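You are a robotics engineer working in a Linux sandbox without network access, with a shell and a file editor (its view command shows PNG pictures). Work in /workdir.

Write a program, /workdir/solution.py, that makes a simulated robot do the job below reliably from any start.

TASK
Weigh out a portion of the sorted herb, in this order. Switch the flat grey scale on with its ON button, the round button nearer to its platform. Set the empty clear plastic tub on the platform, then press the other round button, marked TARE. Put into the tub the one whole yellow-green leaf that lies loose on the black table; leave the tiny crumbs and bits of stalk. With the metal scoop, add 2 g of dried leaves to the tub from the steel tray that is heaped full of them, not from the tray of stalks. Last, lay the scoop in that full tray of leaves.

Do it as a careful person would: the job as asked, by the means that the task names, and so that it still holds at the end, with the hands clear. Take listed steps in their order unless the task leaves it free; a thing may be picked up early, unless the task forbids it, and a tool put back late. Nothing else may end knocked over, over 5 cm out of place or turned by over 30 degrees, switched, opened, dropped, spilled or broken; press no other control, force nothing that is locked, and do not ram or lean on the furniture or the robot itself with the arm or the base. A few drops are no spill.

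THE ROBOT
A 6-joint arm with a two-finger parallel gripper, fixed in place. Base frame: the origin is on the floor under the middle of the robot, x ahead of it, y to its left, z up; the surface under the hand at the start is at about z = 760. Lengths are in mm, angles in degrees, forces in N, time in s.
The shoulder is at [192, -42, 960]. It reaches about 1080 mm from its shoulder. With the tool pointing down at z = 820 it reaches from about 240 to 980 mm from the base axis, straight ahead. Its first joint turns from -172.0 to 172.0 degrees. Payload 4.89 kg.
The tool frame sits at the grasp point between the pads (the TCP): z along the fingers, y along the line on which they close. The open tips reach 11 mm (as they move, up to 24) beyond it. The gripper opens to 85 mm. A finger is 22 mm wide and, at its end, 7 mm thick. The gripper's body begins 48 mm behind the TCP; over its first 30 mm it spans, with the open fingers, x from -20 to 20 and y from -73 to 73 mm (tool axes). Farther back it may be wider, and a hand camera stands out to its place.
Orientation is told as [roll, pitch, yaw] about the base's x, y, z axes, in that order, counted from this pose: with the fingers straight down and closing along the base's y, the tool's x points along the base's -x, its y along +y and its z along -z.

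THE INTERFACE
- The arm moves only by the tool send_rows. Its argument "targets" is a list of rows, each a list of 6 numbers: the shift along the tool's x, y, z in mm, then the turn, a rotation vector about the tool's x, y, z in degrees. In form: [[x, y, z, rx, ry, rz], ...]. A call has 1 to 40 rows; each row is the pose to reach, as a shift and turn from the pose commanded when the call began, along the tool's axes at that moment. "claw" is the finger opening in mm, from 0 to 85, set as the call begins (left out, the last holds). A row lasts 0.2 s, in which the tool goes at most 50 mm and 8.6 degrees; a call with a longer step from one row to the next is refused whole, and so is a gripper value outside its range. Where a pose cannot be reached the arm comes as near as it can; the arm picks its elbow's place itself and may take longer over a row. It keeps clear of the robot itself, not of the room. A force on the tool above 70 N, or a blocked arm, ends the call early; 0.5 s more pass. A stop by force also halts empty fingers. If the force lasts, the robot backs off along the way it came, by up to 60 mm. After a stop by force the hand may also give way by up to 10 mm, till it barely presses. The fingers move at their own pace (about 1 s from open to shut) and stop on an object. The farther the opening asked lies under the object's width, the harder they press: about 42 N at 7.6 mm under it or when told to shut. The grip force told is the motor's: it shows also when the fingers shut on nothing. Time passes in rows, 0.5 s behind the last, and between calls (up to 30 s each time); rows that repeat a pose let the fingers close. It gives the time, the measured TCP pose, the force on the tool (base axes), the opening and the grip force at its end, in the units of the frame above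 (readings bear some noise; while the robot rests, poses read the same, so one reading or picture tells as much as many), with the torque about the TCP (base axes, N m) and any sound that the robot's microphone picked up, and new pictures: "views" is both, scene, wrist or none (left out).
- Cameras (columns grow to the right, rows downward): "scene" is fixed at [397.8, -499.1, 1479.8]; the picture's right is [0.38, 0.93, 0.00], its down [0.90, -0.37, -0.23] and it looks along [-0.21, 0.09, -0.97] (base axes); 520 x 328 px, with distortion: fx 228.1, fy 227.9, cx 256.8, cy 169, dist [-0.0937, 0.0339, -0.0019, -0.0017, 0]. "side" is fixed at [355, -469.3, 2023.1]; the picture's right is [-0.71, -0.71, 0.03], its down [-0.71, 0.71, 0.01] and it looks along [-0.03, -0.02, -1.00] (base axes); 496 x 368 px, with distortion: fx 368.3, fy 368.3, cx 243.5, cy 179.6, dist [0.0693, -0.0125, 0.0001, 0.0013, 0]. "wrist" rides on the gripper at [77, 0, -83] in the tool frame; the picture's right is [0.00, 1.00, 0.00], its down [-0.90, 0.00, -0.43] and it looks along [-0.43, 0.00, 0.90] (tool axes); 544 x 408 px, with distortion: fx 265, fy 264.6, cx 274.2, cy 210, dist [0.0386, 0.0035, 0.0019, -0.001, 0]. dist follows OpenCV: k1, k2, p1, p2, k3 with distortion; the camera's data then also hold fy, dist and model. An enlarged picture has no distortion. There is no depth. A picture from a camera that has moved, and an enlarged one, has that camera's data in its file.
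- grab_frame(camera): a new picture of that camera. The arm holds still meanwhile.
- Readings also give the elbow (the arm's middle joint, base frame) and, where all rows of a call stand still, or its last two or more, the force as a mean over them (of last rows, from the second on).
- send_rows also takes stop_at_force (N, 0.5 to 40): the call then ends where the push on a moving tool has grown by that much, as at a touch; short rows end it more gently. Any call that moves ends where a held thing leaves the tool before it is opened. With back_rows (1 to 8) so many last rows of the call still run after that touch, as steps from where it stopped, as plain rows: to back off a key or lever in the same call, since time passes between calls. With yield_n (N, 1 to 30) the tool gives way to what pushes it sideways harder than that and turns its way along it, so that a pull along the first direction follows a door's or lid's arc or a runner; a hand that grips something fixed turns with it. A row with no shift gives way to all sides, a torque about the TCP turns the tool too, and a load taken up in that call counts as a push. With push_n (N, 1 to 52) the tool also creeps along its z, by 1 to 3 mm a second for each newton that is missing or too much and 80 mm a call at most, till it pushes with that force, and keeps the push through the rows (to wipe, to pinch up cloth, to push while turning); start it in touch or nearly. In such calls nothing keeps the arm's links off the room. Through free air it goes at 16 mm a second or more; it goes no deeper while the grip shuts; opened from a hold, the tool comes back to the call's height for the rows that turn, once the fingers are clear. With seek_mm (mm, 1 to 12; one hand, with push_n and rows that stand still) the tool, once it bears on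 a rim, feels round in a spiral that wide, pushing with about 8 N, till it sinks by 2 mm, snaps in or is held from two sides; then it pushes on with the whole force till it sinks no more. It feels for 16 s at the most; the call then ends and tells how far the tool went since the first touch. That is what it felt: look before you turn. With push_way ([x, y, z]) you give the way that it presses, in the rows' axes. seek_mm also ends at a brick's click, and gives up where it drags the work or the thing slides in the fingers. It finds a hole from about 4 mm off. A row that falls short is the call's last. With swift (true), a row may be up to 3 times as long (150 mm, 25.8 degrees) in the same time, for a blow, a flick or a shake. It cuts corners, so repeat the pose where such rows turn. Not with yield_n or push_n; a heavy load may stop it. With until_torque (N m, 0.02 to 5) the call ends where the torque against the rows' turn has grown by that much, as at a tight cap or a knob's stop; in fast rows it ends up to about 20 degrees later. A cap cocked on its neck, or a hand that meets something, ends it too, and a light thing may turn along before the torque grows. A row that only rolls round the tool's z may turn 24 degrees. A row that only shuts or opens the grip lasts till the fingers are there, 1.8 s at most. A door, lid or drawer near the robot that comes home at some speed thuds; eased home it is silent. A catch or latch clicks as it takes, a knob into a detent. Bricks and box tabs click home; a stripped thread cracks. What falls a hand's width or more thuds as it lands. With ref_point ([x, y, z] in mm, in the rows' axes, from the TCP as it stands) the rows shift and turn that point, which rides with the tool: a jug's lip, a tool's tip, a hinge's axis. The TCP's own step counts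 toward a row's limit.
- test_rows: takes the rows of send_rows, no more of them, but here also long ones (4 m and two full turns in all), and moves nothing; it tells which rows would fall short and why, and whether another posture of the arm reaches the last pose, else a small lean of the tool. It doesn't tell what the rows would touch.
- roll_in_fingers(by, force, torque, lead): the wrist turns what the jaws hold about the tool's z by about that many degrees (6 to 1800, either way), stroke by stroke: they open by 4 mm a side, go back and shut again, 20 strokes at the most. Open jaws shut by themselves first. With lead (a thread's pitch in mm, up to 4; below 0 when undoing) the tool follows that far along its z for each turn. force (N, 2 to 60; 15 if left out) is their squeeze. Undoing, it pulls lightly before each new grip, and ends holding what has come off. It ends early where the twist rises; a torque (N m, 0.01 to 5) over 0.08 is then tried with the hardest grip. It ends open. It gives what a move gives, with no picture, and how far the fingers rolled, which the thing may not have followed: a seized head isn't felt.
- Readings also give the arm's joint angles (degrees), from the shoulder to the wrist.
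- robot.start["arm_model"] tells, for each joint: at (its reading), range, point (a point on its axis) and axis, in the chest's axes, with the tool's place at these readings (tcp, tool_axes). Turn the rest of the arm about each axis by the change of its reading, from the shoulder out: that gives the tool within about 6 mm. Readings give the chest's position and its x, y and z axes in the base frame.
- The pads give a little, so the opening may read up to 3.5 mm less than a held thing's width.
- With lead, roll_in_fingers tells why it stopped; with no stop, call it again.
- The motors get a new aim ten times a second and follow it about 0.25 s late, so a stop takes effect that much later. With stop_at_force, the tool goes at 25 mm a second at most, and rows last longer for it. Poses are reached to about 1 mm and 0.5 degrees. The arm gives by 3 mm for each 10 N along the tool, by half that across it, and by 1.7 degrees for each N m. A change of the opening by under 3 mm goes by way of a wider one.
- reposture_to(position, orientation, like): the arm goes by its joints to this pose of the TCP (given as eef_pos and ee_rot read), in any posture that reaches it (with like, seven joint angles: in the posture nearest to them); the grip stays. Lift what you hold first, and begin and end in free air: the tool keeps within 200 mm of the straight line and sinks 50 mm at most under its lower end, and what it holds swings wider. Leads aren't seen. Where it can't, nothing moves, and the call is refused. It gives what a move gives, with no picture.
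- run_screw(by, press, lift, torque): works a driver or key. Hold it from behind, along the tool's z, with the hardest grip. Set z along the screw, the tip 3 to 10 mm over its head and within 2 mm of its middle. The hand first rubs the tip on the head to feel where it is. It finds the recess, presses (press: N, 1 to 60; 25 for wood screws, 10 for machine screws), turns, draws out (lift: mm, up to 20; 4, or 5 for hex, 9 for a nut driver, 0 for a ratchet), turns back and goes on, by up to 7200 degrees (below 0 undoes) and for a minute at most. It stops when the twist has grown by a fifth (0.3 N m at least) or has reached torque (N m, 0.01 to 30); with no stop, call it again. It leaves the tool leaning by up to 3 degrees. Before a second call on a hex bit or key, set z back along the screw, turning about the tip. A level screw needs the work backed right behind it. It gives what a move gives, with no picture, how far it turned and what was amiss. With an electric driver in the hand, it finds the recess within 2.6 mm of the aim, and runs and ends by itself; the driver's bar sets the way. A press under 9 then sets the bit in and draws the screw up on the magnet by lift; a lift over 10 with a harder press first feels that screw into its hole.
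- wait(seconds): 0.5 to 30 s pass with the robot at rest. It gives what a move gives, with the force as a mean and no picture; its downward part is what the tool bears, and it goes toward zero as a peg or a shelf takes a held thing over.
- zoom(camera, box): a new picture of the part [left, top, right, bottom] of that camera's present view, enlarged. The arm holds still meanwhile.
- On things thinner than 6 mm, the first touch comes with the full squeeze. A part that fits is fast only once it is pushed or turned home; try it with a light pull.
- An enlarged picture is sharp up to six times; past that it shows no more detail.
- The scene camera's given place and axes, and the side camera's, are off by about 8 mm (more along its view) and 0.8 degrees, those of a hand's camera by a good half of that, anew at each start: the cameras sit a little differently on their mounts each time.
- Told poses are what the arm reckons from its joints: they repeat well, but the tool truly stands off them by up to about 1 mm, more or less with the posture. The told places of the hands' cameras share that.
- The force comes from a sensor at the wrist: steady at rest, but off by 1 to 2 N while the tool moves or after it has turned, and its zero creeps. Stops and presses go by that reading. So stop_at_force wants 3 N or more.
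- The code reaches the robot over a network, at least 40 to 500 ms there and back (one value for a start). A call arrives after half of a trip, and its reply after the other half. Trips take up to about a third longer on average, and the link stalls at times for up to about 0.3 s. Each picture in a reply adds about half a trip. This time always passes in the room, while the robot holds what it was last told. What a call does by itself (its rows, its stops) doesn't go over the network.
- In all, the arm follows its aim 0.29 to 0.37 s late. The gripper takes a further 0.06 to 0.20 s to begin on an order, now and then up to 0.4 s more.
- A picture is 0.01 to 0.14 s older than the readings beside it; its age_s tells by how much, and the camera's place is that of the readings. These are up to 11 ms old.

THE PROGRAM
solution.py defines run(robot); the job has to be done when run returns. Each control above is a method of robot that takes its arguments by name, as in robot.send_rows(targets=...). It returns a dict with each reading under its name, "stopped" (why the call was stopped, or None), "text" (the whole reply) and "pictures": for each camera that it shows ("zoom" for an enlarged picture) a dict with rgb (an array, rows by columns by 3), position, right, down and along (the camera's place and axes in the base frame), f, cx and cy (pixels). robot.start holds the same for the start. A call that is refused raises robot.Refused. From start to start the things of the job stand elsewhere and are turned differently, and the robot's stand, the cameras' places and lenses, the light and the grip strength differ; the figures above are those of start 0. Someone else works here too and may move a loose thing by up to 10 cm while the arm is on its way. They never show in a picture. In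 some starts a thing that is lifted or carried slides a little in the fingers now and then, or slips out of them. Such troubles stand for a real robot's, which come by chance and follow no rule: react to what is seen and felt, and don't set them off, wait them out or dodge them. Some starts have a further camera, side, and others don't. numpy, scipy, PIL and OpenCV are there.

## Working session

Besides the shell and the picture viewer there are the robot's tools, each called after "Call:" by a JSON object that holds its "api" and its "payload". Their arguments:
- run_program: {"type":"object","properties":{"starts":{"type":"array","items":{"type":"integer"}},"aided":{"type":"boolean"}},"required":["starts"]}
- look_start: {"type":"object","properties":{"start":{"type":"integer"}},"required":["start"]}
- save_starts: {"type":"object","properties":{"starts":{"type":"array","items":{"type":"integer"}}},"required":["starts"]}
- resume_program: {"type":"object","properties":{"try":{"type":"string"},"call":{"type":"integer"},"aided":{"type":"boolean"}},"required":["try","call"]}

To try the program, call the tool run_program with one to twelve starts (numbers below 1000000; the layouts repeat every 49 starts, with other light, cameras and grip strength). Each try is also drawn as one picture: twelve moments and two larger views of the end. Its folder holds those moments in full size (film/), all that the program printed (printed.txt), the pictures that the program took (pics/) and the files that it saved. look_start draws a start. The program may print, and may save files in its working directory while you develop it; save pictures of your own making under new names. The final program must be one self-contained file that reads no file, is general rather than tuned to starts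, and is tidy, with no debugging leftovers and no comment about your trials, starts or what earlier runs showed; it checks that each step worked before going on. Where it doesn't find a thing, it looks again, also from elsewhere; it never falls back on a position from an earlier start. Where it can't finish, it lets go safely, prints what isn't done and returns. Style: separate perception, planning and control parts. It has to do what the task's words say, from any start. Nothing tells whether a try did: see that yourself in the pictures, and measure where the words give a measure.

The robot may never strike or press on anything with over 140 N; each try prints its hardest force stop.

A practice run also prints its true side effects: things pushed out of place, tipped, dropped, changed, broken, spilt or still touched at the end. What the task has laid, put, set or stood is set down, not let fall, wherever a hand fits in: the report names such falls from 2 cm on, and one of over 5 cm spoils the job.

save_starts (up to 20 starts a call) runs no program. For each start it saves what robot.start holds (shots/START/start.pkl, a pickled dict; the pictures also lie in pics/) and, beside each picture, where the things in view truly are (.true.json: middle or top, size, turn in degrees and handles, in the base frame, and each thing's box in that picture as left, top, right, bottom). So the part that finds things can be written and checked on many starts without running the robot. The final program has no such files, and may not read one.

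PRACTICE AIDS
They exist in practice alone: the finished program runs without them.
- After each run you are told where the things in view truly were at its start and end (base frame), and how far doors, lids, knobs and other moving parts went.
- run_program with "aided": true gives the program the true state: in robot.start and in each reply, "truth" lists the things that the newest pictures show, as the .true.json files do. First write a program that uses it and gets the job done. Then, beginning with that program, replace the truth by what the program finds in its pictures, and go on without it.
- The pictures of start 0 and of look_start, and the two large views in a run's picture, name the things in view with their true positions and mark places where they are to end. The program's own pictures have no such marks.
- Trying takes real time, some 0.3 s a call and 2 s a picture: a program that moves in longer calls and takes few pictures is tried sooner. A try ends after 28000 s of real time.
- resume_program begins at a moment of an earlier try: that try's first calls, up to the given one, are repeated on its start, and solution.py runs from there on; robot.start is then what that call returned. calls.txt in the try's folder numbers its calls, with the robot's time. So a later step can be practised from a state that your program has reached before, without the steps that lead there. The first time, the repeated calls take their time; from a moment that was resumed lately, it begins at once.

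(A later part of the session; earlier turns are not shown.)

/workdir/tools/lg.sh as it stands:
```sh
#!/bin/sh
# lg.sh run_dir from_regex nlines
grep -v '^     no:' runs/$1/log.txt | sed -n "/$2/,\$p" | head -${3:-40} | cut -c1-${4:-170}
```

Call:
{"api": "run_program", "payload": {"starts": [0,3,7,29,26,22,17,12,5,9], "aided": true}}

```text
start 0: the program ran to its end; ended at 333 s after 179 calls; force stops 0; side effects: none; picture: runs/024_start0/film.png
truly, at the start (base frame, mm): scale power button middle [190.0, -564.0, 777.0], slid to -0.0 (shut 0.0, open 2.0); weighing tub middle [-13.0, -790.0, 782.0], turned -51.0 degrees; scale platform top [269.0, -623.0, 781.0], turned -135.0 degrees; scale tare button middle [175.0, -549.0, 777.0], slid to -0.0 (shut 0.0, open 2.0); stemmed leaf middle [353.0, -508.0, 763.0], turned -1.0 degrees; tea scoop middle [479.0, -139.0, 777.0], turned -102.0 degrees; herb tray middle [661.0, -599.0, 782.0], turned -135.0 degrees; herb tray top [661.0, -599.0, 763.0], turned -135.0 degrees; kitchen scale middle [247.0, -601.0, 770.0], turned -135.0 degrees
truly, at the end (base frame, mm): scale power button middle [190.0, -564.0, 777.0], slid to -0.0 (shut 0.0, open 2.0); weighing tub middle [270.0, -624.0, 803.0], turned -46.0 degrees; scale platform top [269.0, -623.0, 781.0], turned -135.0 degrees; scale tare button middle [175.0, -549.0, 777.0], slid to -0.0 (shut 0.0, open 2.0); stemmed leaf middle [246.0, -644.0, 787.0], turned 17.0 degrees; tea scoop middle [647.0, -589.0, 791.0], turned 163.0 degrees; herb tray middle [661.0, -599.0, 782.0], turned -135.0 degrees; herb tray top [661.0, -599.0, 763.0], turned -135.0 degrees; kitchen scale middle [247.0, -601.0, 770.0], turned -135.0 degrees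; leaf crumb middle [297.0, -764.0, 761.0], turned -125.0 degrees; stalk end middle [389.0, -604.0, 761.0], turned 15.0 degrees; small screw lid middle [85.0, -919.0, 767.0], turned -135.0 degrees; stalk tray middle [517.0, -779.0, 782.0], turned -135.0 degrees; open packing jar middle [78.0, -1018.0, 812.0], turned -120.0 degrees; syrup pump middle [264.0, -1084.0, 924.0], slid to -0.0 (shut 0.0, open 13.0)
truly, parts that move: scale power button slides from 0 (shut) to 2 (open) mm: -0 at the start, -0 to 1.3 on the way, -0 at the end; scale tare button slides from 0 (shut) to 2 (open) mm: -0 at the start, -0 to 1.4 on the way, -0 at the end; syrup pump slides from 0 (shut) to 13 (open) mm: -0 at the start, -0 to -0 on the way, -0 at the end
Done: the leaf and 2 g of dried leaves are in the tub, and the scoop lies in the tray.
2160 =0 904 =2 area 2972

start 3: the program ran to its end; ended at 283 s after 162 calls; force stops 0; side effects: none; picture: runs/024_start3/film.png
truly, at the start (base frame, mm): weighing tub middle [10.0, -629.0, 782.0], turned 127.0 degrees; scale platform top [305.0, -588.0, 781.0], turned -135.0 degrees; stemmed leaf middle [404.0, -453.0, 763.0], turned -30.0 degrees; tea scoop middle [595.0, -220.0, 777.0], turned -52.0 degrees; herb tray middle [697.0, -564.0, 782.0], turned -135.0 degrees; herb tray top [697.0, -564.0, 763.0], turned -135.0 degrees; stalk end middle [552.0, -422.0, 761.0], turned -100.0 degrees; leaf crumb middle [482.0, -539.0, 761.0], turned -85.0 degrees; leaf jar middle [834.0, -351.0, 886.0], turned -123.0 degrees; stalk end middle [424.0, -569.0, 761.0], turned 15.0 degrees; kitchen scale middle [283.0, -566.0, 770.0], turned -135.0 degrees
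truly, at the end (base frame, mm): scale power button middle [226.0, -529.0, 777.0], slid to -0.0 (shut 0.0, open 2.0); weighing tub middle [305.0, -589.0, 803.0], turned 134.0 degrees; scale platform top [305.0, -588.0, 781.0], turned -135.0 degrees; scale tare button middle [210.0, -514.0, 777.0], slid to -0.0 (shut 0.0, open 2.0); stemmed leaf middle [283.0, -607.0, 787.0], turned -30.0 degrees; tea scoop middle [680.0, -553.0, 791.0], turned 162.0 degrees; herb tray middle [697.0, -564.0, 782.0], turned -135.0 degrees; herb tray top [697.0, -564.0, 763.0], turned -135.0 degrees; kitchen scale middle [283.0, -566.0, 770.0], turned -135.0 degrees; leaf crumb middle [332.0, -728.0, 761.0], turned -125.0 degrees; stalk end middle [424.0, -569.0, 761.0], turned 15.0 degrees; small screw lid middle [120.0, -884.0, 767.0], turned -135.0 degrees; stalk tray middle [552.0, -744.0, 782.0], turned -135.0 degrees; open packing jar middle [113.0, -983.0, 812.0], turned -120.0 degrees; syrup pump middle [299.0, -1048.0, 924.0], slid to -0.0 (shut 0.0, open 13.0)
truly, parts that move: scale power button slides from 0 (shut) to 2 (open) mm: -0 at the start, -0 to 1.3 on the way, -0 at the end; scale tare button slides from 0 (shut) to 2 (open) mm: -0 at the start, -0 to 1.2 on the way, -0 at the end; syrup pump slides from 0 (shut) to 13 (open) mm: -0 at the start, -0 to -0 on the way, -0 at the end
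Done: the leaf and 2 g of dried leaves are in the tub, and the scoop lies in the tray.
1710 =0 931 =2 area 2679

start 7: the program ran to its end; ended at 284 s after 178 calls; force stops 0; side effects: none; picture: runs/024_start7/film.png
truly, at the start (base frame, mm): scale power button middle [584.0, -265.0, 777.0], slid to -0.0 (shut 0.0, open 2.0); weighing tub middle [524.0, -568.0, 782.0], turned -118.0 degrees; scale platform top [681.0, -250.0, 781.0], turned -90.0 degrees; scale tare button middle [562.0, -265.0, 777.0], slid to -0.0 (shut 0.0, open 2.0); stemmed leaf middle [573.0, -134.0, 763.0], turned -165.0 degrees; tea scoop middle [617.0, 23.0, 777.0], turned 150.0 degrees; herb tray middle [941.0, 44.0, 782.0], turned -90.0 degrees; herb tray top [941.0, 44.0, 763.0], turned -90.0 degrees; kitchen scale middle [650.0, -250.0, 770.0], turned -90.0 degrees
truly, at the end (base frame, mm): scale power button middle [584.0, -265.0, 777.0], slid to -0.0 (shut 0.0, open 2.0); weighing tub middle [683.0, -251.0, 803.0], turned 180.0 degrees; scale platform top [681.0, -250.0, 781.0], turned -90.0 degrees; scale tare button middle [562.0, -265.0, 777.0], slid to -0.0 (shut 0.0, open 2.0); stemmed leaf middle [685.0, -279.0, 787.0], turned -165.0 degrees; tea scoop middle [859.0, -13.0, 802.0], turned -113.0 degrees; herb tray middle [941.0, 44.0, 782.0], turned -90.0 degrees; herb tray top [941.0, 44.0, 763.0], turned -90.0 degrees; kitchen scale middle [650.0, -250.0, 770.0], turned -90.0 degrees; leaf crumb middle [800.0, -330.0, 761.0], turned -80.0 degrees; stalk end middle [752.0, -152.0, 761.0], turned 60.0 degrees; small screw lid middle [760.0, -590.0, 767.0], turned -90.0 degrees; stalk tray middle [966.0, -185.0, 782.0], turned -90.0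 degrees; open packing jar middle [825.0, -665.0, 812.0], turned -75.0 degrees; syrup pump middle [1003.0, -580.0, 924.0], slid to -0.0 (shut 0.0, open 13.0)
truly, parts that move: scale power button slides from 0 (shut) to 2 (open) mm: -0 at the start, -0 to 1.3 on the way, -0 at the end; scale tare button slides from 0 (shut) to 2 (open) mm: -0 at the start, -0 to 1.3 on the way, -0 at the end; syrup pump slides from 0 (shut) to 13 (open) mm: -0 at the start, -0 to -0 on the way, -0 at the end
Stopped: there is no way to grip the scoop. Not done: adding 2 g of dried leaves; laying the scoop in the tray; checking the portion at the end.
area 6

start 29: the program ran to its end; ended at 306 s after 168 calls; force stops 0; side effects: none; picture: runs/024_start29/film.png
truly, at the start (base frame, mm): scale power button middle [190.0, -494.0, 777.0], slid to -0.0 (shut 0.0, open 2.0); weighing tub middle [2.0, -641.0, 782.0], turned -22.0 degrees; scale platform top [269.0, -552.0, 781.0], turned -135.0 degrees; scale tare button middle [175.0, -478.0, 777.0], slid to -0.0 (shut 0.0, open 2.0); stemmed leaf middle [411.0, -475.0, 763.0], turned -76.0 degrees; tea scoop middle [578.0, -150.0, 777.0], turned 7.0 degrees; herb tray middle [661.0, -528.0, 782.0], turned -135.0 degrees; herb tray top [661.0, -528.0, 763.0], turned -135.0 degrees; kitchen scale middle [247.0, -530.0, 770.0], turned -135.0 degrees; small screw lid middle [85.0, -849.0, 767.0], turned -135.0 degrees
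truly, at the end (base frame, mm): scale power button middle [190.0, -494.0, 777.0], slid to -0.0 (shut 0.0, open 2.0); weighing tub middle [269.0, -553.0, 803.0], turned -46.0 degrees; scale platform top [269.0, -552.0, 781.0], turned -135.0 degrees; scale tare button middle [175.0, -478.0, 777.0], slid to -0.0 (shut 0.0, open 2.0); stemmed leaf middle [250.0, -571.0, 787.0], turned -76.0 degrees; tea scoop middle [648.0, -522.0, 790.0], turned 159.0 degrees; herb tray middle [661.0, -528.0, 782.0], turned -135.0 degrees; herb tray top [661.0, -528.0, 763.0], turned -135.0 degrees; kitchen scale middle [247.0, -530.0, 770.0], turned -135.0 degrees; leaf crumb middle [297.0, -693.0, 761.0], turned -125.0 degrees; stalk end middle [389.0, -533.0, 761.0], turned 15.0 degrees; small screw lid middle [85.0, -849.0, 767.0], turned -135.0 degrees; stalk tray middle [517.0, -708.0, 782.0], turned -135.0 degrees; open packing jar middle [78.0, -948.0, 812.0], turned -120.0 degrees; syrup pump middle [264.0, -1013.0, 924.0], slid to -0.0 (shut 0.0, open 13.0)
truly, parts that move: scale power button slides from 0 (shut) to 2 (open) mm: -0 at the start, -0 to 1.3 on the way, -0 at the end; scale tare button slides from 0 (shut) to 2 (open) mm: -0 at the start, -0 to 1.3 on the way, -0 at the end; syrup pump slides from 0 (shut) to 13 (open) mm: -0 at the start, -0 to -0 on the way, -0 at the end
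Done: the leaf and 2 g of dried leaves are in the tub, and the scoop lies in the tray.
2259 =2 area 3413

start 26: the program ran to its end; ended at 159 s after 91 calls; force stops 0; side effects: none; picture: runs/024_start26/film.png
truly, at the start (base frame, mm): scale power button middle [226.0, -529.0, 777.0], slid to -0.0 (shut 0.0, open 2.0); weighing tub middle [33.0, -650.0, 782.0], turned 175.0 degrees; scale platform top [305.0, -588.0, 781.0], turned -135.0 degrees; scale tare button middle [210.0, -514.0, 777.0], slid to -0.0 (shut 0.0, open 2.0); stemmed leaf middle [348.0, -469.0, 763.0], turned 124.0 degrees; tea scoop middle [424.0, -297.0, 777.0], turned -47.0 degrees; herb tray middle [697.0, -563.0, 782.0], turned -135.0 degrees; herb tray top [697.0, -563.0, 763.0], turned -135.0 degrees
truly, at the end (base frame, mm): scale power button middle [224.0, -530.0, 777.0], slid to -0.0 (shut 0.0, open 2.0); weighing tub middle [304.0, -587.0, 803.0], turned 135.0 degrees; scale platform top [304.0, -588.0, 781.0], turned -135.0 degrees; scale tare button middle [209.0, -515.0, 777.0], slid to -0.0 (shut 0.0, open 2.0); stemmed leaf middle [340.0, -478.0, 763.0], turned 64.0 degrees; tea scoop middle [424.0, -297.0, 777.0], turned -47.0 degrees; herb tray middle [697.0, -563.0, 782.0], turned -135.0 degrees; herb tray top [697.0, -563.0, 763.0], turned -135.0 degrees; kitchen scale middle [282.0, -567.0, 770.0], turned -135.0 degrees; leaf crumb middle [332.0, -728.0, 761.0], turned -125.0 degrees; stalk end middle [425.0, -569.0, 761.0], turned 15.0 degrees; small screw lid middle [120.0, -884.0, 767.0], turned -135.0 degrees; stalk tray middle [552.0, -743.0, 782.0], turned -135.0 degrees
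truly, parts that move: scale power button slides from 0 (shut) to 2 (open) mm: -0 at the start, -0 to 1.2 on the way, -0 at the end; scale tare button slides from 0 (shut) to 2 (open) mm: -0 at the start, -0 to 1.3 on the way, -0 at the end
Stopped: there is no way to grip the leaf. Not done: putting the whole leaf into the tub; adding 2 g of dried leaves; laying the scoop in the tray; checking the portion at the end.
area -638

start 22: the program ran to its end; ended at 272 s after 143 calls; force stops 0; side effects: none; picture: runs/024_start22/film.png
truly, at the start (base frame, mm): scale power button middle [534.0, -265.0, 777.0], slid to -0.0 (shut 0.0, open 2.0); weighing tub middle [482.0, -581.0, 782.0], turned 112.0 degrees; scale platform top [631.0, -250.0, 781.0], turned -90.0 degrees; scale tare button middle [512.0, -265.0, 777.0], slid to -0.0 (shut 0.0, open 2.0); stemmed leaf middle [653.0, -80.0, 763.0], turned -109.0 degrees; tea scoop middle [461.0, 58.0, 777.0], turned -3.0 degrees; herb tray middle [891.0, 44.0, 782.0], turned -90.0 degrees; herb tray top [891.0, 44.0, 763.0], turned -90.0 degrees; kitchen scale middle [600.0, -250.0, 770.0], turned -90.0 degrees
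truly, at the end (base frame, mm): scale power button middle [534.0, -265.0, 777.0], slid to -0.0 (shut 0.0, open 2.0); weighing tub middle [632.0, -250.0, 803.0], turned -180.0 degrees; scale platform top [631.0, -250.0, 781.0], turned -90.0 degrees; scale tare button middle [512.0, -265.0, 777.0], slid to -0.0 (shut 0.0, open 2.0); stemmed leaf middle [633.0, -279.0, 787.0], turned -111.0 degrees; tea scoop middle [872.0, 43.0, 791.0], turned -151.0 degrees; herb tray middle [891.0, 44.0, 782.0], turned -90.0 degrees; herb tray top [891.0, 44.0, 763.0], turned -90.0 degrees; kitchen scale middle [600.0, -250.0, 770.0], turned -90.0 degrees; leaf crumb middle [750.0, -330.0, 761.0], turned -80.0 degrees; stalk end middle [702.0, -152.0, 761.0], turned 60.0 degrees; small screw lid middle [710.0, -590.0, 767.0], turned -90.0 degrees; stalk tray middle [916.0, -185.0, 782.0], turned -90.0 degrees; open packing jar middle [775.0, -665.0, 812.0], turned -75.0 degrees; syrup pump middle [953.0, -580.0, 924.0], slid to -0.0 (shut 0.0, open 13.0)
truly, parts that move: scale power button slides from 0 (shut) to 2 (open) mm: -0 at the start, -0 to 1.4 on the way, -0 at the end; scale tare button slides from 0 (shut) to 2 (open) mm: -0 at the start, -0 to 1.3 on the way, -0 at the end; syrup pump slides from 0 (shut) to 13 (open) mm: -0 at the start, -0 to -0 on the way, -0 at the end
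Done: the leaf and 2 g of dried leaves are in the tub, and the scoop lies in the tray.
1418 =0 847 =2 area 2465

start 17: the program ran to its end; ended at 435 s after 199 calls; force stops 0; side effects: none; picture: runs/024_start17/film.png
truly, at the start (base frame, mm): scale power button middle [190.0, -635.0, 777.0], slid to -0.0 (shut 0.0, open 2.0); weighing tub middle [-1.0, -849.0, 782.0], turned 35.0 degrees; scale platform top [270.0, -694.0, 781.0], turned -135.0 degrees; scale tare button middle [175.0, -620.0, 777.0], slid to -0.0 (shut 0.0, open 2.0); stemmed leaf middle [387.0, -470.0, 763.0], turned -19.0 degrees; tea scoop middle [411.0, -336.0, 777.0], turned -38.0 degrees; herb tray middle [661.0, -670.0, 782.0], turned -135.0 degrees; herb tray top [661.0, -670.0, 763.0], turned -135.0 degrees; kitchen scale middle [248.0, -672.0, 770.0], turned -135.0 degrees
truly, at the end (base frame, mm): scale power button middle [190.0, -635.0, 777.0], slid to -0.0 (shut 0.0, open 2.0); weighing tub middle [270.0, -696.0, 803.0], turned -45.0 degrees; scale platform top [270.0, -694.0, 781.0], turned -135.0 degrees; scale tare button middle [175.0, -620.0, 777.0], slid to -0.0 (shut 0.0, open 2.0); stemmed leaf middle [248.0, -716.0, 787.0], turned -19.0 degrees; tea scoop middle [645.0, -658.0, 794.0], turned 162.0 degrees; herb tray middle [661.0, -669.0, 782.0], turned -135.0 degrees; herb tray top [661.0, -669.0, 763.0], turned -135.0 degrees; kitchen scale middle [248.0, -672.0, 770.0], turned -135.0 degrees; leaf crumb middle [297.0, -834.0, 761.0], turned -125.0 degrees; stalk end middle [389.0, -675.0, 761.0], turned 15.0 degrees; small screw lid middle [85.0, -990.0, 767.0], turned -135.0 degrees; stalk tray middle [517.0, -849.0, 782.0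], turned -135.0 degrees; open packing jar middle [78.0, -1089.0, 812.0], turned -120.0 degrees; syrup pump middle [264.0, -1154.0, 924.0], slid to -0.0 (shut 0.0, open 13.0)
truly, parts that move: scale power button slides from 0 (shut) to 2 (open) mm: -0 at the start, -0 to 1.3 on the way, -0 at the end; scale tare button slides from 0 (shut) to 2 (open) mm: -0 at the start, -0 to 1.4 on the way, -0 at the end; syrup pump slides from 0 (shut) to 13 (open) mm: -0 at the start, -0 to -0 on the way, -0 at the end
Done: the leaf and 2 g of dried leaves are in the tub, and the scoop lies in the tray.
2119 =0 1686 1308 488 =0 549 =0 187 638 =2 area 2823

start 12: the program ran to its end; ended at 327 s after 162 calls; force stops 0; side effects: none; picture: runs/024_start12/film.png
truly, at the start (base frame, mm): weighing tub middle [476.0, -575.0, 782.0], turned -5.0 degrees; scale platform top [581.0, -250.0, 781.0], turned -90.0 degrees; stemmed leaf middle [541.0, -86.0, 763.0], turned -44.0 degrees; tea scoop middle [404.0, 55.0, 777.0], turned -164.0 degrees; herb tray middle [841.0, 44.0, 782.0], turned -90.0 degrees; herb tray top [841.0, 44.0, 763.0], turned -90.0 degrees; leaf jar middle [788.0, 291.0, 886.0], turned -78.0 degrees
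truly, at the end (base frame, mm): scale power button middle [483.0, -265.0, 777.0], slid to -0.0 (shut 0.0, open 2.0); weighing tub middle [582.0, -251.0, 803.0], turned 0.0 degrees; scale platform top [581.0, -250.0, 781.0], turned -90.0 degrees; scale tare button middle [462.0, -265.0, 777.0], slid to -0.0 (shut 0.0, open 2.0); stemmed leaf middle [581.0, -279.0, 787.0], turned -45.0 degrees; tea scoop middle [822.0, 36.0, 791.0], turned -151.0 degrees; herb tray middle [841.0, 44.0, 782.0], turned -90.0 degrees; herb tray top [841.0, 44.0, 763.0], turned -90.0 degrees; kitchen scale middle [550.0, -250.0, 770.0], turned -90.0 degrees; leaf crumb middle [700.0, -330.0, 761.0], turned -80.0 degrees; stalk end middle [652.0, -152.0, 761.0], turned 60.0 degrees; small screw lid middle [660.0, -590.0, 767.0], turned -90.0 degrees; stalk tray middle [866.0, -186.0, 782.0], turned -90.0 degrees; open packing jar middle [725.0, -665.0, 812.0], turned -75.0 degrees; syrup pump middle [903.0, -580.0, 924.0], slid to -0.0 (shut 0.0, open 13.0)
truly, parts that move: scale power button slides from 0 (shut) to 2 (open) mm: -0 at the start, -0 to 1.3 on the way, -0 at the end; scale tare button slides from 0 (shut) to 2 (open) mm: -0 at the start, -0 to 1.3 on the way, -0 at the end; syrup pump slides from 0 (shut) to 13 (open) mm: -0 at the start, -0 to -0 on the way, -0 at the end
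Done: the leaf and 2 g of dried leaves are in the tub, and the scoop lies in the tray.
1908 =0 526 =0 710 =2 area 2693

start 5: the program ran to its end; ended at 340 s after 175 calls; force stops 0; side effects: none; picture: runs/024_start5/film.png
truly, at the start (base frame, mm): scale power button middle [483.0, -265.0, 777.0], slid to -0.0 (shut 0.0, open 2.0); weighing tub middle [392.0, -594.0, 782.0], turned -11.0 degrees; scale platform top [581.0, -250.0, 781.0], turned -90.0 degrees; scale tare button middle [462.0, -265.0, 777.0], slid to -0.0 (shut 0.0, open 2.0); stemmed leaf middle [491.0, -1.0, 763.0], turned 90.0 degrees; tea scoop middle [482.0, 206.0, 777.0], turned -146.0 degrees; herb tray middle [841.0, 44.0, 782.0], turned -90.0 degrees; herb tray top [841.0, 44.0, 763.0], turned -90.0 degrees; kitchen scale middle [550.0, -250.0, 770.0], turned -90.0 degrees
truly, at the end (base frame, mm): scale power button middle [483.0, -265.0, 777.0], slid to -0.0 (shut 0.0, open 2.0); weighing tub middle [584.0, -252.0, 803.0], turned 0.0 degrees; scale platform top [581.0, -250.0, 781.0], turned -90.0 degrees; scale tare button middle [462.0, -265.0, 777.0], slid to -0.0 (shut 0.0, open 2.0); stemmed leaf middle [585.0, -282.0, 787.0], turned 91.0 degrees; tea scoop middle [823.0, 42.0, 790.0], turned -153.0 degrees; herb tray middle [841.0, 44.0, 782.0], turned -90.0 degrees; herb tray top [841.0, 44.0, 763.0], turned -90.0 degrees; kitchen scale middle [550.0, -250.0, 770.0], turned -90.0 degrees; leaf crumb middle [700.0, -330.0, 761.0], turned -80.0 degrees; stalk end middle [652.0, -152.0, 761.0], turned 60.0 degrees; small screw lid middle [660.0, -590.0, 767.0], turned -90.0 degrees; stalk tray middle [866.0, -186.0, 782.0], turned -90.0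 degrees; open packing jar middle [725.0, -665.0, 812.0], turned -75.0 degrees; syrup pump middle [903.0, -580.0, 924.0], slid to -0.0 (shut 0.0, open 13.0)
truly, parts that move: scale power button slides from 0 (shut) to 2 (open) mm: -0 at the start, -0 to 1.1 on the way, -0 at the end; scale tare button slides from 0 (shut) to 2 (open) mm: -0 at the start, -0 to 1.1 on the way, -0 at the end; syrup pump slides from 0 (shut) to 13 (open) mm: -0 at the start, -0 to -0 on the way, -0 at the end
Done: the leaf and 2 g of dried leaves are in the tub, and the scoop lies in the tray.
2166 =0 932 =2 area 2904

start 9: the program ran to its end; ended at 385 s after 197 calls; force stops 0; side effects: tray herb was pushed out of place; tea scoop was let fall 4 cm into its place; picture: runs/024_start9/film.png
truly, at the start (base frame, mm): scale power button middle [190.0, -564.0, 777.0], slid to -0.0 (shut 0.0, open 2.0); weighing tub middle [15.0, -675.0, 782.0], turned 72.0 degrees; scale platform top [270.0, -623.0, 781.0], turned -135.0 degrees; scale tare button middle [175.0, -549.0, 777.0], slid to -0.0 (shut 0.0, open 2.0); stemmed leaf middle [494.0, -275.0, 763.0], turned -171.0 degrees; tea scoop middle [562.0, -179.0, 777.0], turned 134.0 degrees; herb tray middle [661.0, -599.0, 782.0], turned -135.0 degrees; herb tray top [661.0, -599.0, 763.0], turned -135.0 degrees; kitchen scale middle [248.0, -601.0, 770.0], turned -135.0 degrees
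truly, at the end (base frame, mm): scale power button middle [190.0, -564.0, 777.0], slid to -0.0 (shut 0.0, open 2.0); weighing tub middle [270.0, -625.0, 803.0], turned 134.0 degrees; scale platform top [270.0, -623.0, 781.0], turned -135.0 degrees; scale tare button middle [175.0, -549.0, 777.0], slid to -0.0 (shut 0.0, open 2.0); stemmed leaf middle [252.0, -644.0, 787.0], turned -172.0 degrees; tea scoop middle [522.0, -519.0, 777.0], turned -171.0 degrees; herb tray middle [701.0, -643.0, 782.0], turned -135.0 degrees; herb tray top [701.0, -643.0, 763.0], turned -135.0 degrees; kitchen scale middle [248.0, -601.0, 770.0], turned -135.0 degrees; leaf crumb middle [297.0, -764.0, 761.0], turned -125.0 degrees; stalk end middle [389.0, -604.0, 761.0], turned 15.0 degrees; small screw lid middle [85.0, -919.0, 767.0], turned -135.0 degrees; stalk tray middle [517.0, -779.0, 782.0], turned -135.0 degrees; open packing jar middle [78.0, -1018.0, 812.0], turned -120.0 degrees; syrup pump middle [264.0, -1084.0, 924.0], slid to -0.0 (shut 0.0, open 13.0)
truly, parts that move: scale power button slides from 0 (shut) to 2 (open) mm: -0 at the start, -0 to 1.2 on the way, -0 at the end; scale tare button slides from 0 (shut) to 2 (open) mm: -0 at the start, -0 to 1.3 on the way, -0 at the end; syrup pump slides from 0 (shut) to 13 (open) mm: -0 at the start, -0 to -0 on the way, -0 at the end
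Stopped: there is no way to grip the scoop. Not done: laying the scoop in the tray; checking the portion at the end.
1844 =0 939 =2 area 2928
```

```bash
cd /workdir && tools/lg.sh 024_start9 'lay_scoop' 40 200; echo =====; tools/lg.sh 024_start7 'load_scoop' 40 200; echo ====; tools/lg.sh 024_start26 'add_leaf' 40 200
```

```text
301s #147 > lay_scoop
301s #147 > seek scoop
305s #149 p60   seek = P(440,-397,28 y43 p0 r10 s0.63)
305s #149 > close_in scoop
311s #152 p61   follow_scoop = P(439,-397,28 y44 p0 r10 s0.68)
315s #153 p62   follow_scoop = P(440,-396,28 y44 p0 r11 s0.74)
318s #154 p63   follow_scoop = P(439,-396,28 y42 p0 r12 s0.68)
318s #154 p63   close_in = [Grasp(Pose[413.0, -418.5, 787.9][180.0, -40.0, 42.2] c0 fTrue),P(439,-396,28 y42 p0 r12 s0.68)]
320s #155 p63   grip = 23.60
323s #157 p63   grip = 19.50
326s #159 p64   scoop_in_hand = Pose[14.4, 1.9, 20.8][-167.5, -50.6, 2.9]
   stop: stopped in row 12: the held thing left the tool; the commanded pose is now the measured on [463.3, -478.2, 839.5] [-0.2, 0.3, -0.6]
MISHAP what the fingers held slipped out of them
329s #160 > let_go
331s #161 p64   grip = 30.10
332s #162 > study_scoop
342s #171 p70   find_fallen_scoop = P(433,-420,26 y41 p-1 r-13 s0.72)
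342s #171 p70   study_scoop = P(433,-420,26 y41 p-1 r-13 s0.72)
342s #171 > close_in scoop
348s #174 p71   follow_scoop = P(432,-421,28 y42 p0 r-10 s0.68)
352s #175 p72   follow_scoop = P(432,-421,28 y41 p0 r-10 s0.70)
354s #176 p73   follow_scoop = P(432,-422,28 y42 p0 r-11 s0.72)
354s #176 p73   close_in = [Grasp(Pose[407.6, -445.9, 788.6][180.0, -41.4, 42.1] c0 fTrue),P(432,-422,28 y42 p0 r-11 s0.72)]
356s #177 p73   grip = 24.50
360s #179 p73   grip = 20.10
362s #181 p74   scoop_in_hand = Pose[14.5, -2.1, 21.0][166.4, -50.8, -1.8]
   stop: stopped in row 16: the held thing left the tool; the commanded pose is now the measured on [521.7, -524.0, 862.8] [1.0, 0.3, -0.4]
MISHAP what the fingers held slipped out of them
366s #182 > let_go
368s #183 p74   grip = 30.10
370s #184 > study_scoop
379s #193 p80   find_fallen_scoop = P(513,-520,20 y8 p-8 r187 s0.48)
379s #193 p80   study_scoop = P(513,-520,20 y8 p-8 r187 s0.48)
379s #193 > close_in scoop
379s #193 close_in raised StepFailed('there is no way to grip the scoop')
379s #193 lay_scoop raised StepFailed('there is no way to grip the scoop')
379s #193 > let_go
382s #194 p80   grip = 84.90
=====
232s #134 > load_scoop
236s #135 p53   has_moved = False
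   stop: stopped in row 1: the held thing left the tool; the commanded pose is now the measured one [848.5, -38.2, 853.7] [0.1, -0.8, 0.1]
MISHAP what the fingers held slipped out of them
247s #138 load_scoop raised Mishap('what the fingers held slipped out of them')
247s #138 > let_go
249s #139 p53   grip = 30.00
251s #140 > weigh
251s #140 > study_scoop
261s #154 p59   find_fallen_scoop = P(852,-26,55 y67 p11 r-0 s0.54)
261s #154 p59   study_scoop = P(852,-26,55 y67 p11 r-0 s0.54)
261s #154 > let_go
264s #155 p59   grip = 84.80
264s #155 > place_tub
264s #155 > seek tub
266s #157 p60   find_tub = P(684,-251,21 y-1 p0 r0 s0.78)
266s #157 p60   seek = P(684,-251,21 y-1 p0 r0 s0.78)
270s #160 p62   read_display = 0
270s #160 p62   weigh = 0
270s #160 > study_scoop
279s #174 p68   find_fallen_scoop = P(852,-26,55 y67 p11 r-1 s0.54)
279s #174 p68   study_scoop = P(852,-26,55 y67 p11 r-1 s0.54)
279s #174 > close_in scoop
279s #174 close_in raised StepFailed('there is no way to grip the scoop')
279s #174 add_herb raised StepFailed('there is no way to grip the scoop')
279s #174 > let_go
282s #175 p68   grip = 84.80
====
103s #59 > add_leaf
103s #59 > seek scoop
114s #65 p28   seek = P(437,-307,28 y133 p0 r12 s0.65)
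114s #65 > seek leaf
118s #67 p29   find_leaf = None
122s #69 p30   find_leaf = P(350,-464,0 y-56 p-0 r-0 s0.84)
124s #71 p31   find_leaf = P(348,-466,0 y-56 p-0 r-0 s0.97)
124s #71 p31   seek = P(348,-466,0 y-56 p-0 r-0 s0.97)
124s #71 > close_in leaf
129s #74 p32   find_leaf = P(347,-464,0 y-55 p-0 r-0 s0.99)
132s #75 p33   find_leaf = P(346,-464,0 y-57 p-0 r-0 s0.98)
136s #76 p34   find_leaf = P(346,-464,0 y-58 p-0 r-0 s0.94)
136s #76 p34   close_in = [Grasp(Pose[346.3, -464.0, 787.0][180.0, 0.0, 52.2] c162 fFalse),P(346,-464,0 y-58 p-0 r-0 s0.94)]
141s #79 p34   grip = 22.00
   stop: stopped in row 4: the held thing left the tool; the commanded pose is now the measured one [353.7, -455.3, 789.3] [0.0, 0.0, -0.5]
MISHAP what the fingers held slipped out of them
142s #80 > let_go
144s #81 p34   grip = 32.40
148s #85 > seek leaf
153s #87 p37   find_leaf = P(342,-475,0 y-115 p-0 r-0 s0.99)
153s #87 p37   seek = P(342,-475,0 y-115 p-0 r-0 s0.99)
153s #87 > close_in leaf
153s #87 close_in raised StepFailed('there is no way to grip the leaf')
153s #87 add_leaf raised StepFailed('there is no way to grip the leaf')
153s #87 > let_go
154s #88 p37   grip = 85.10
```

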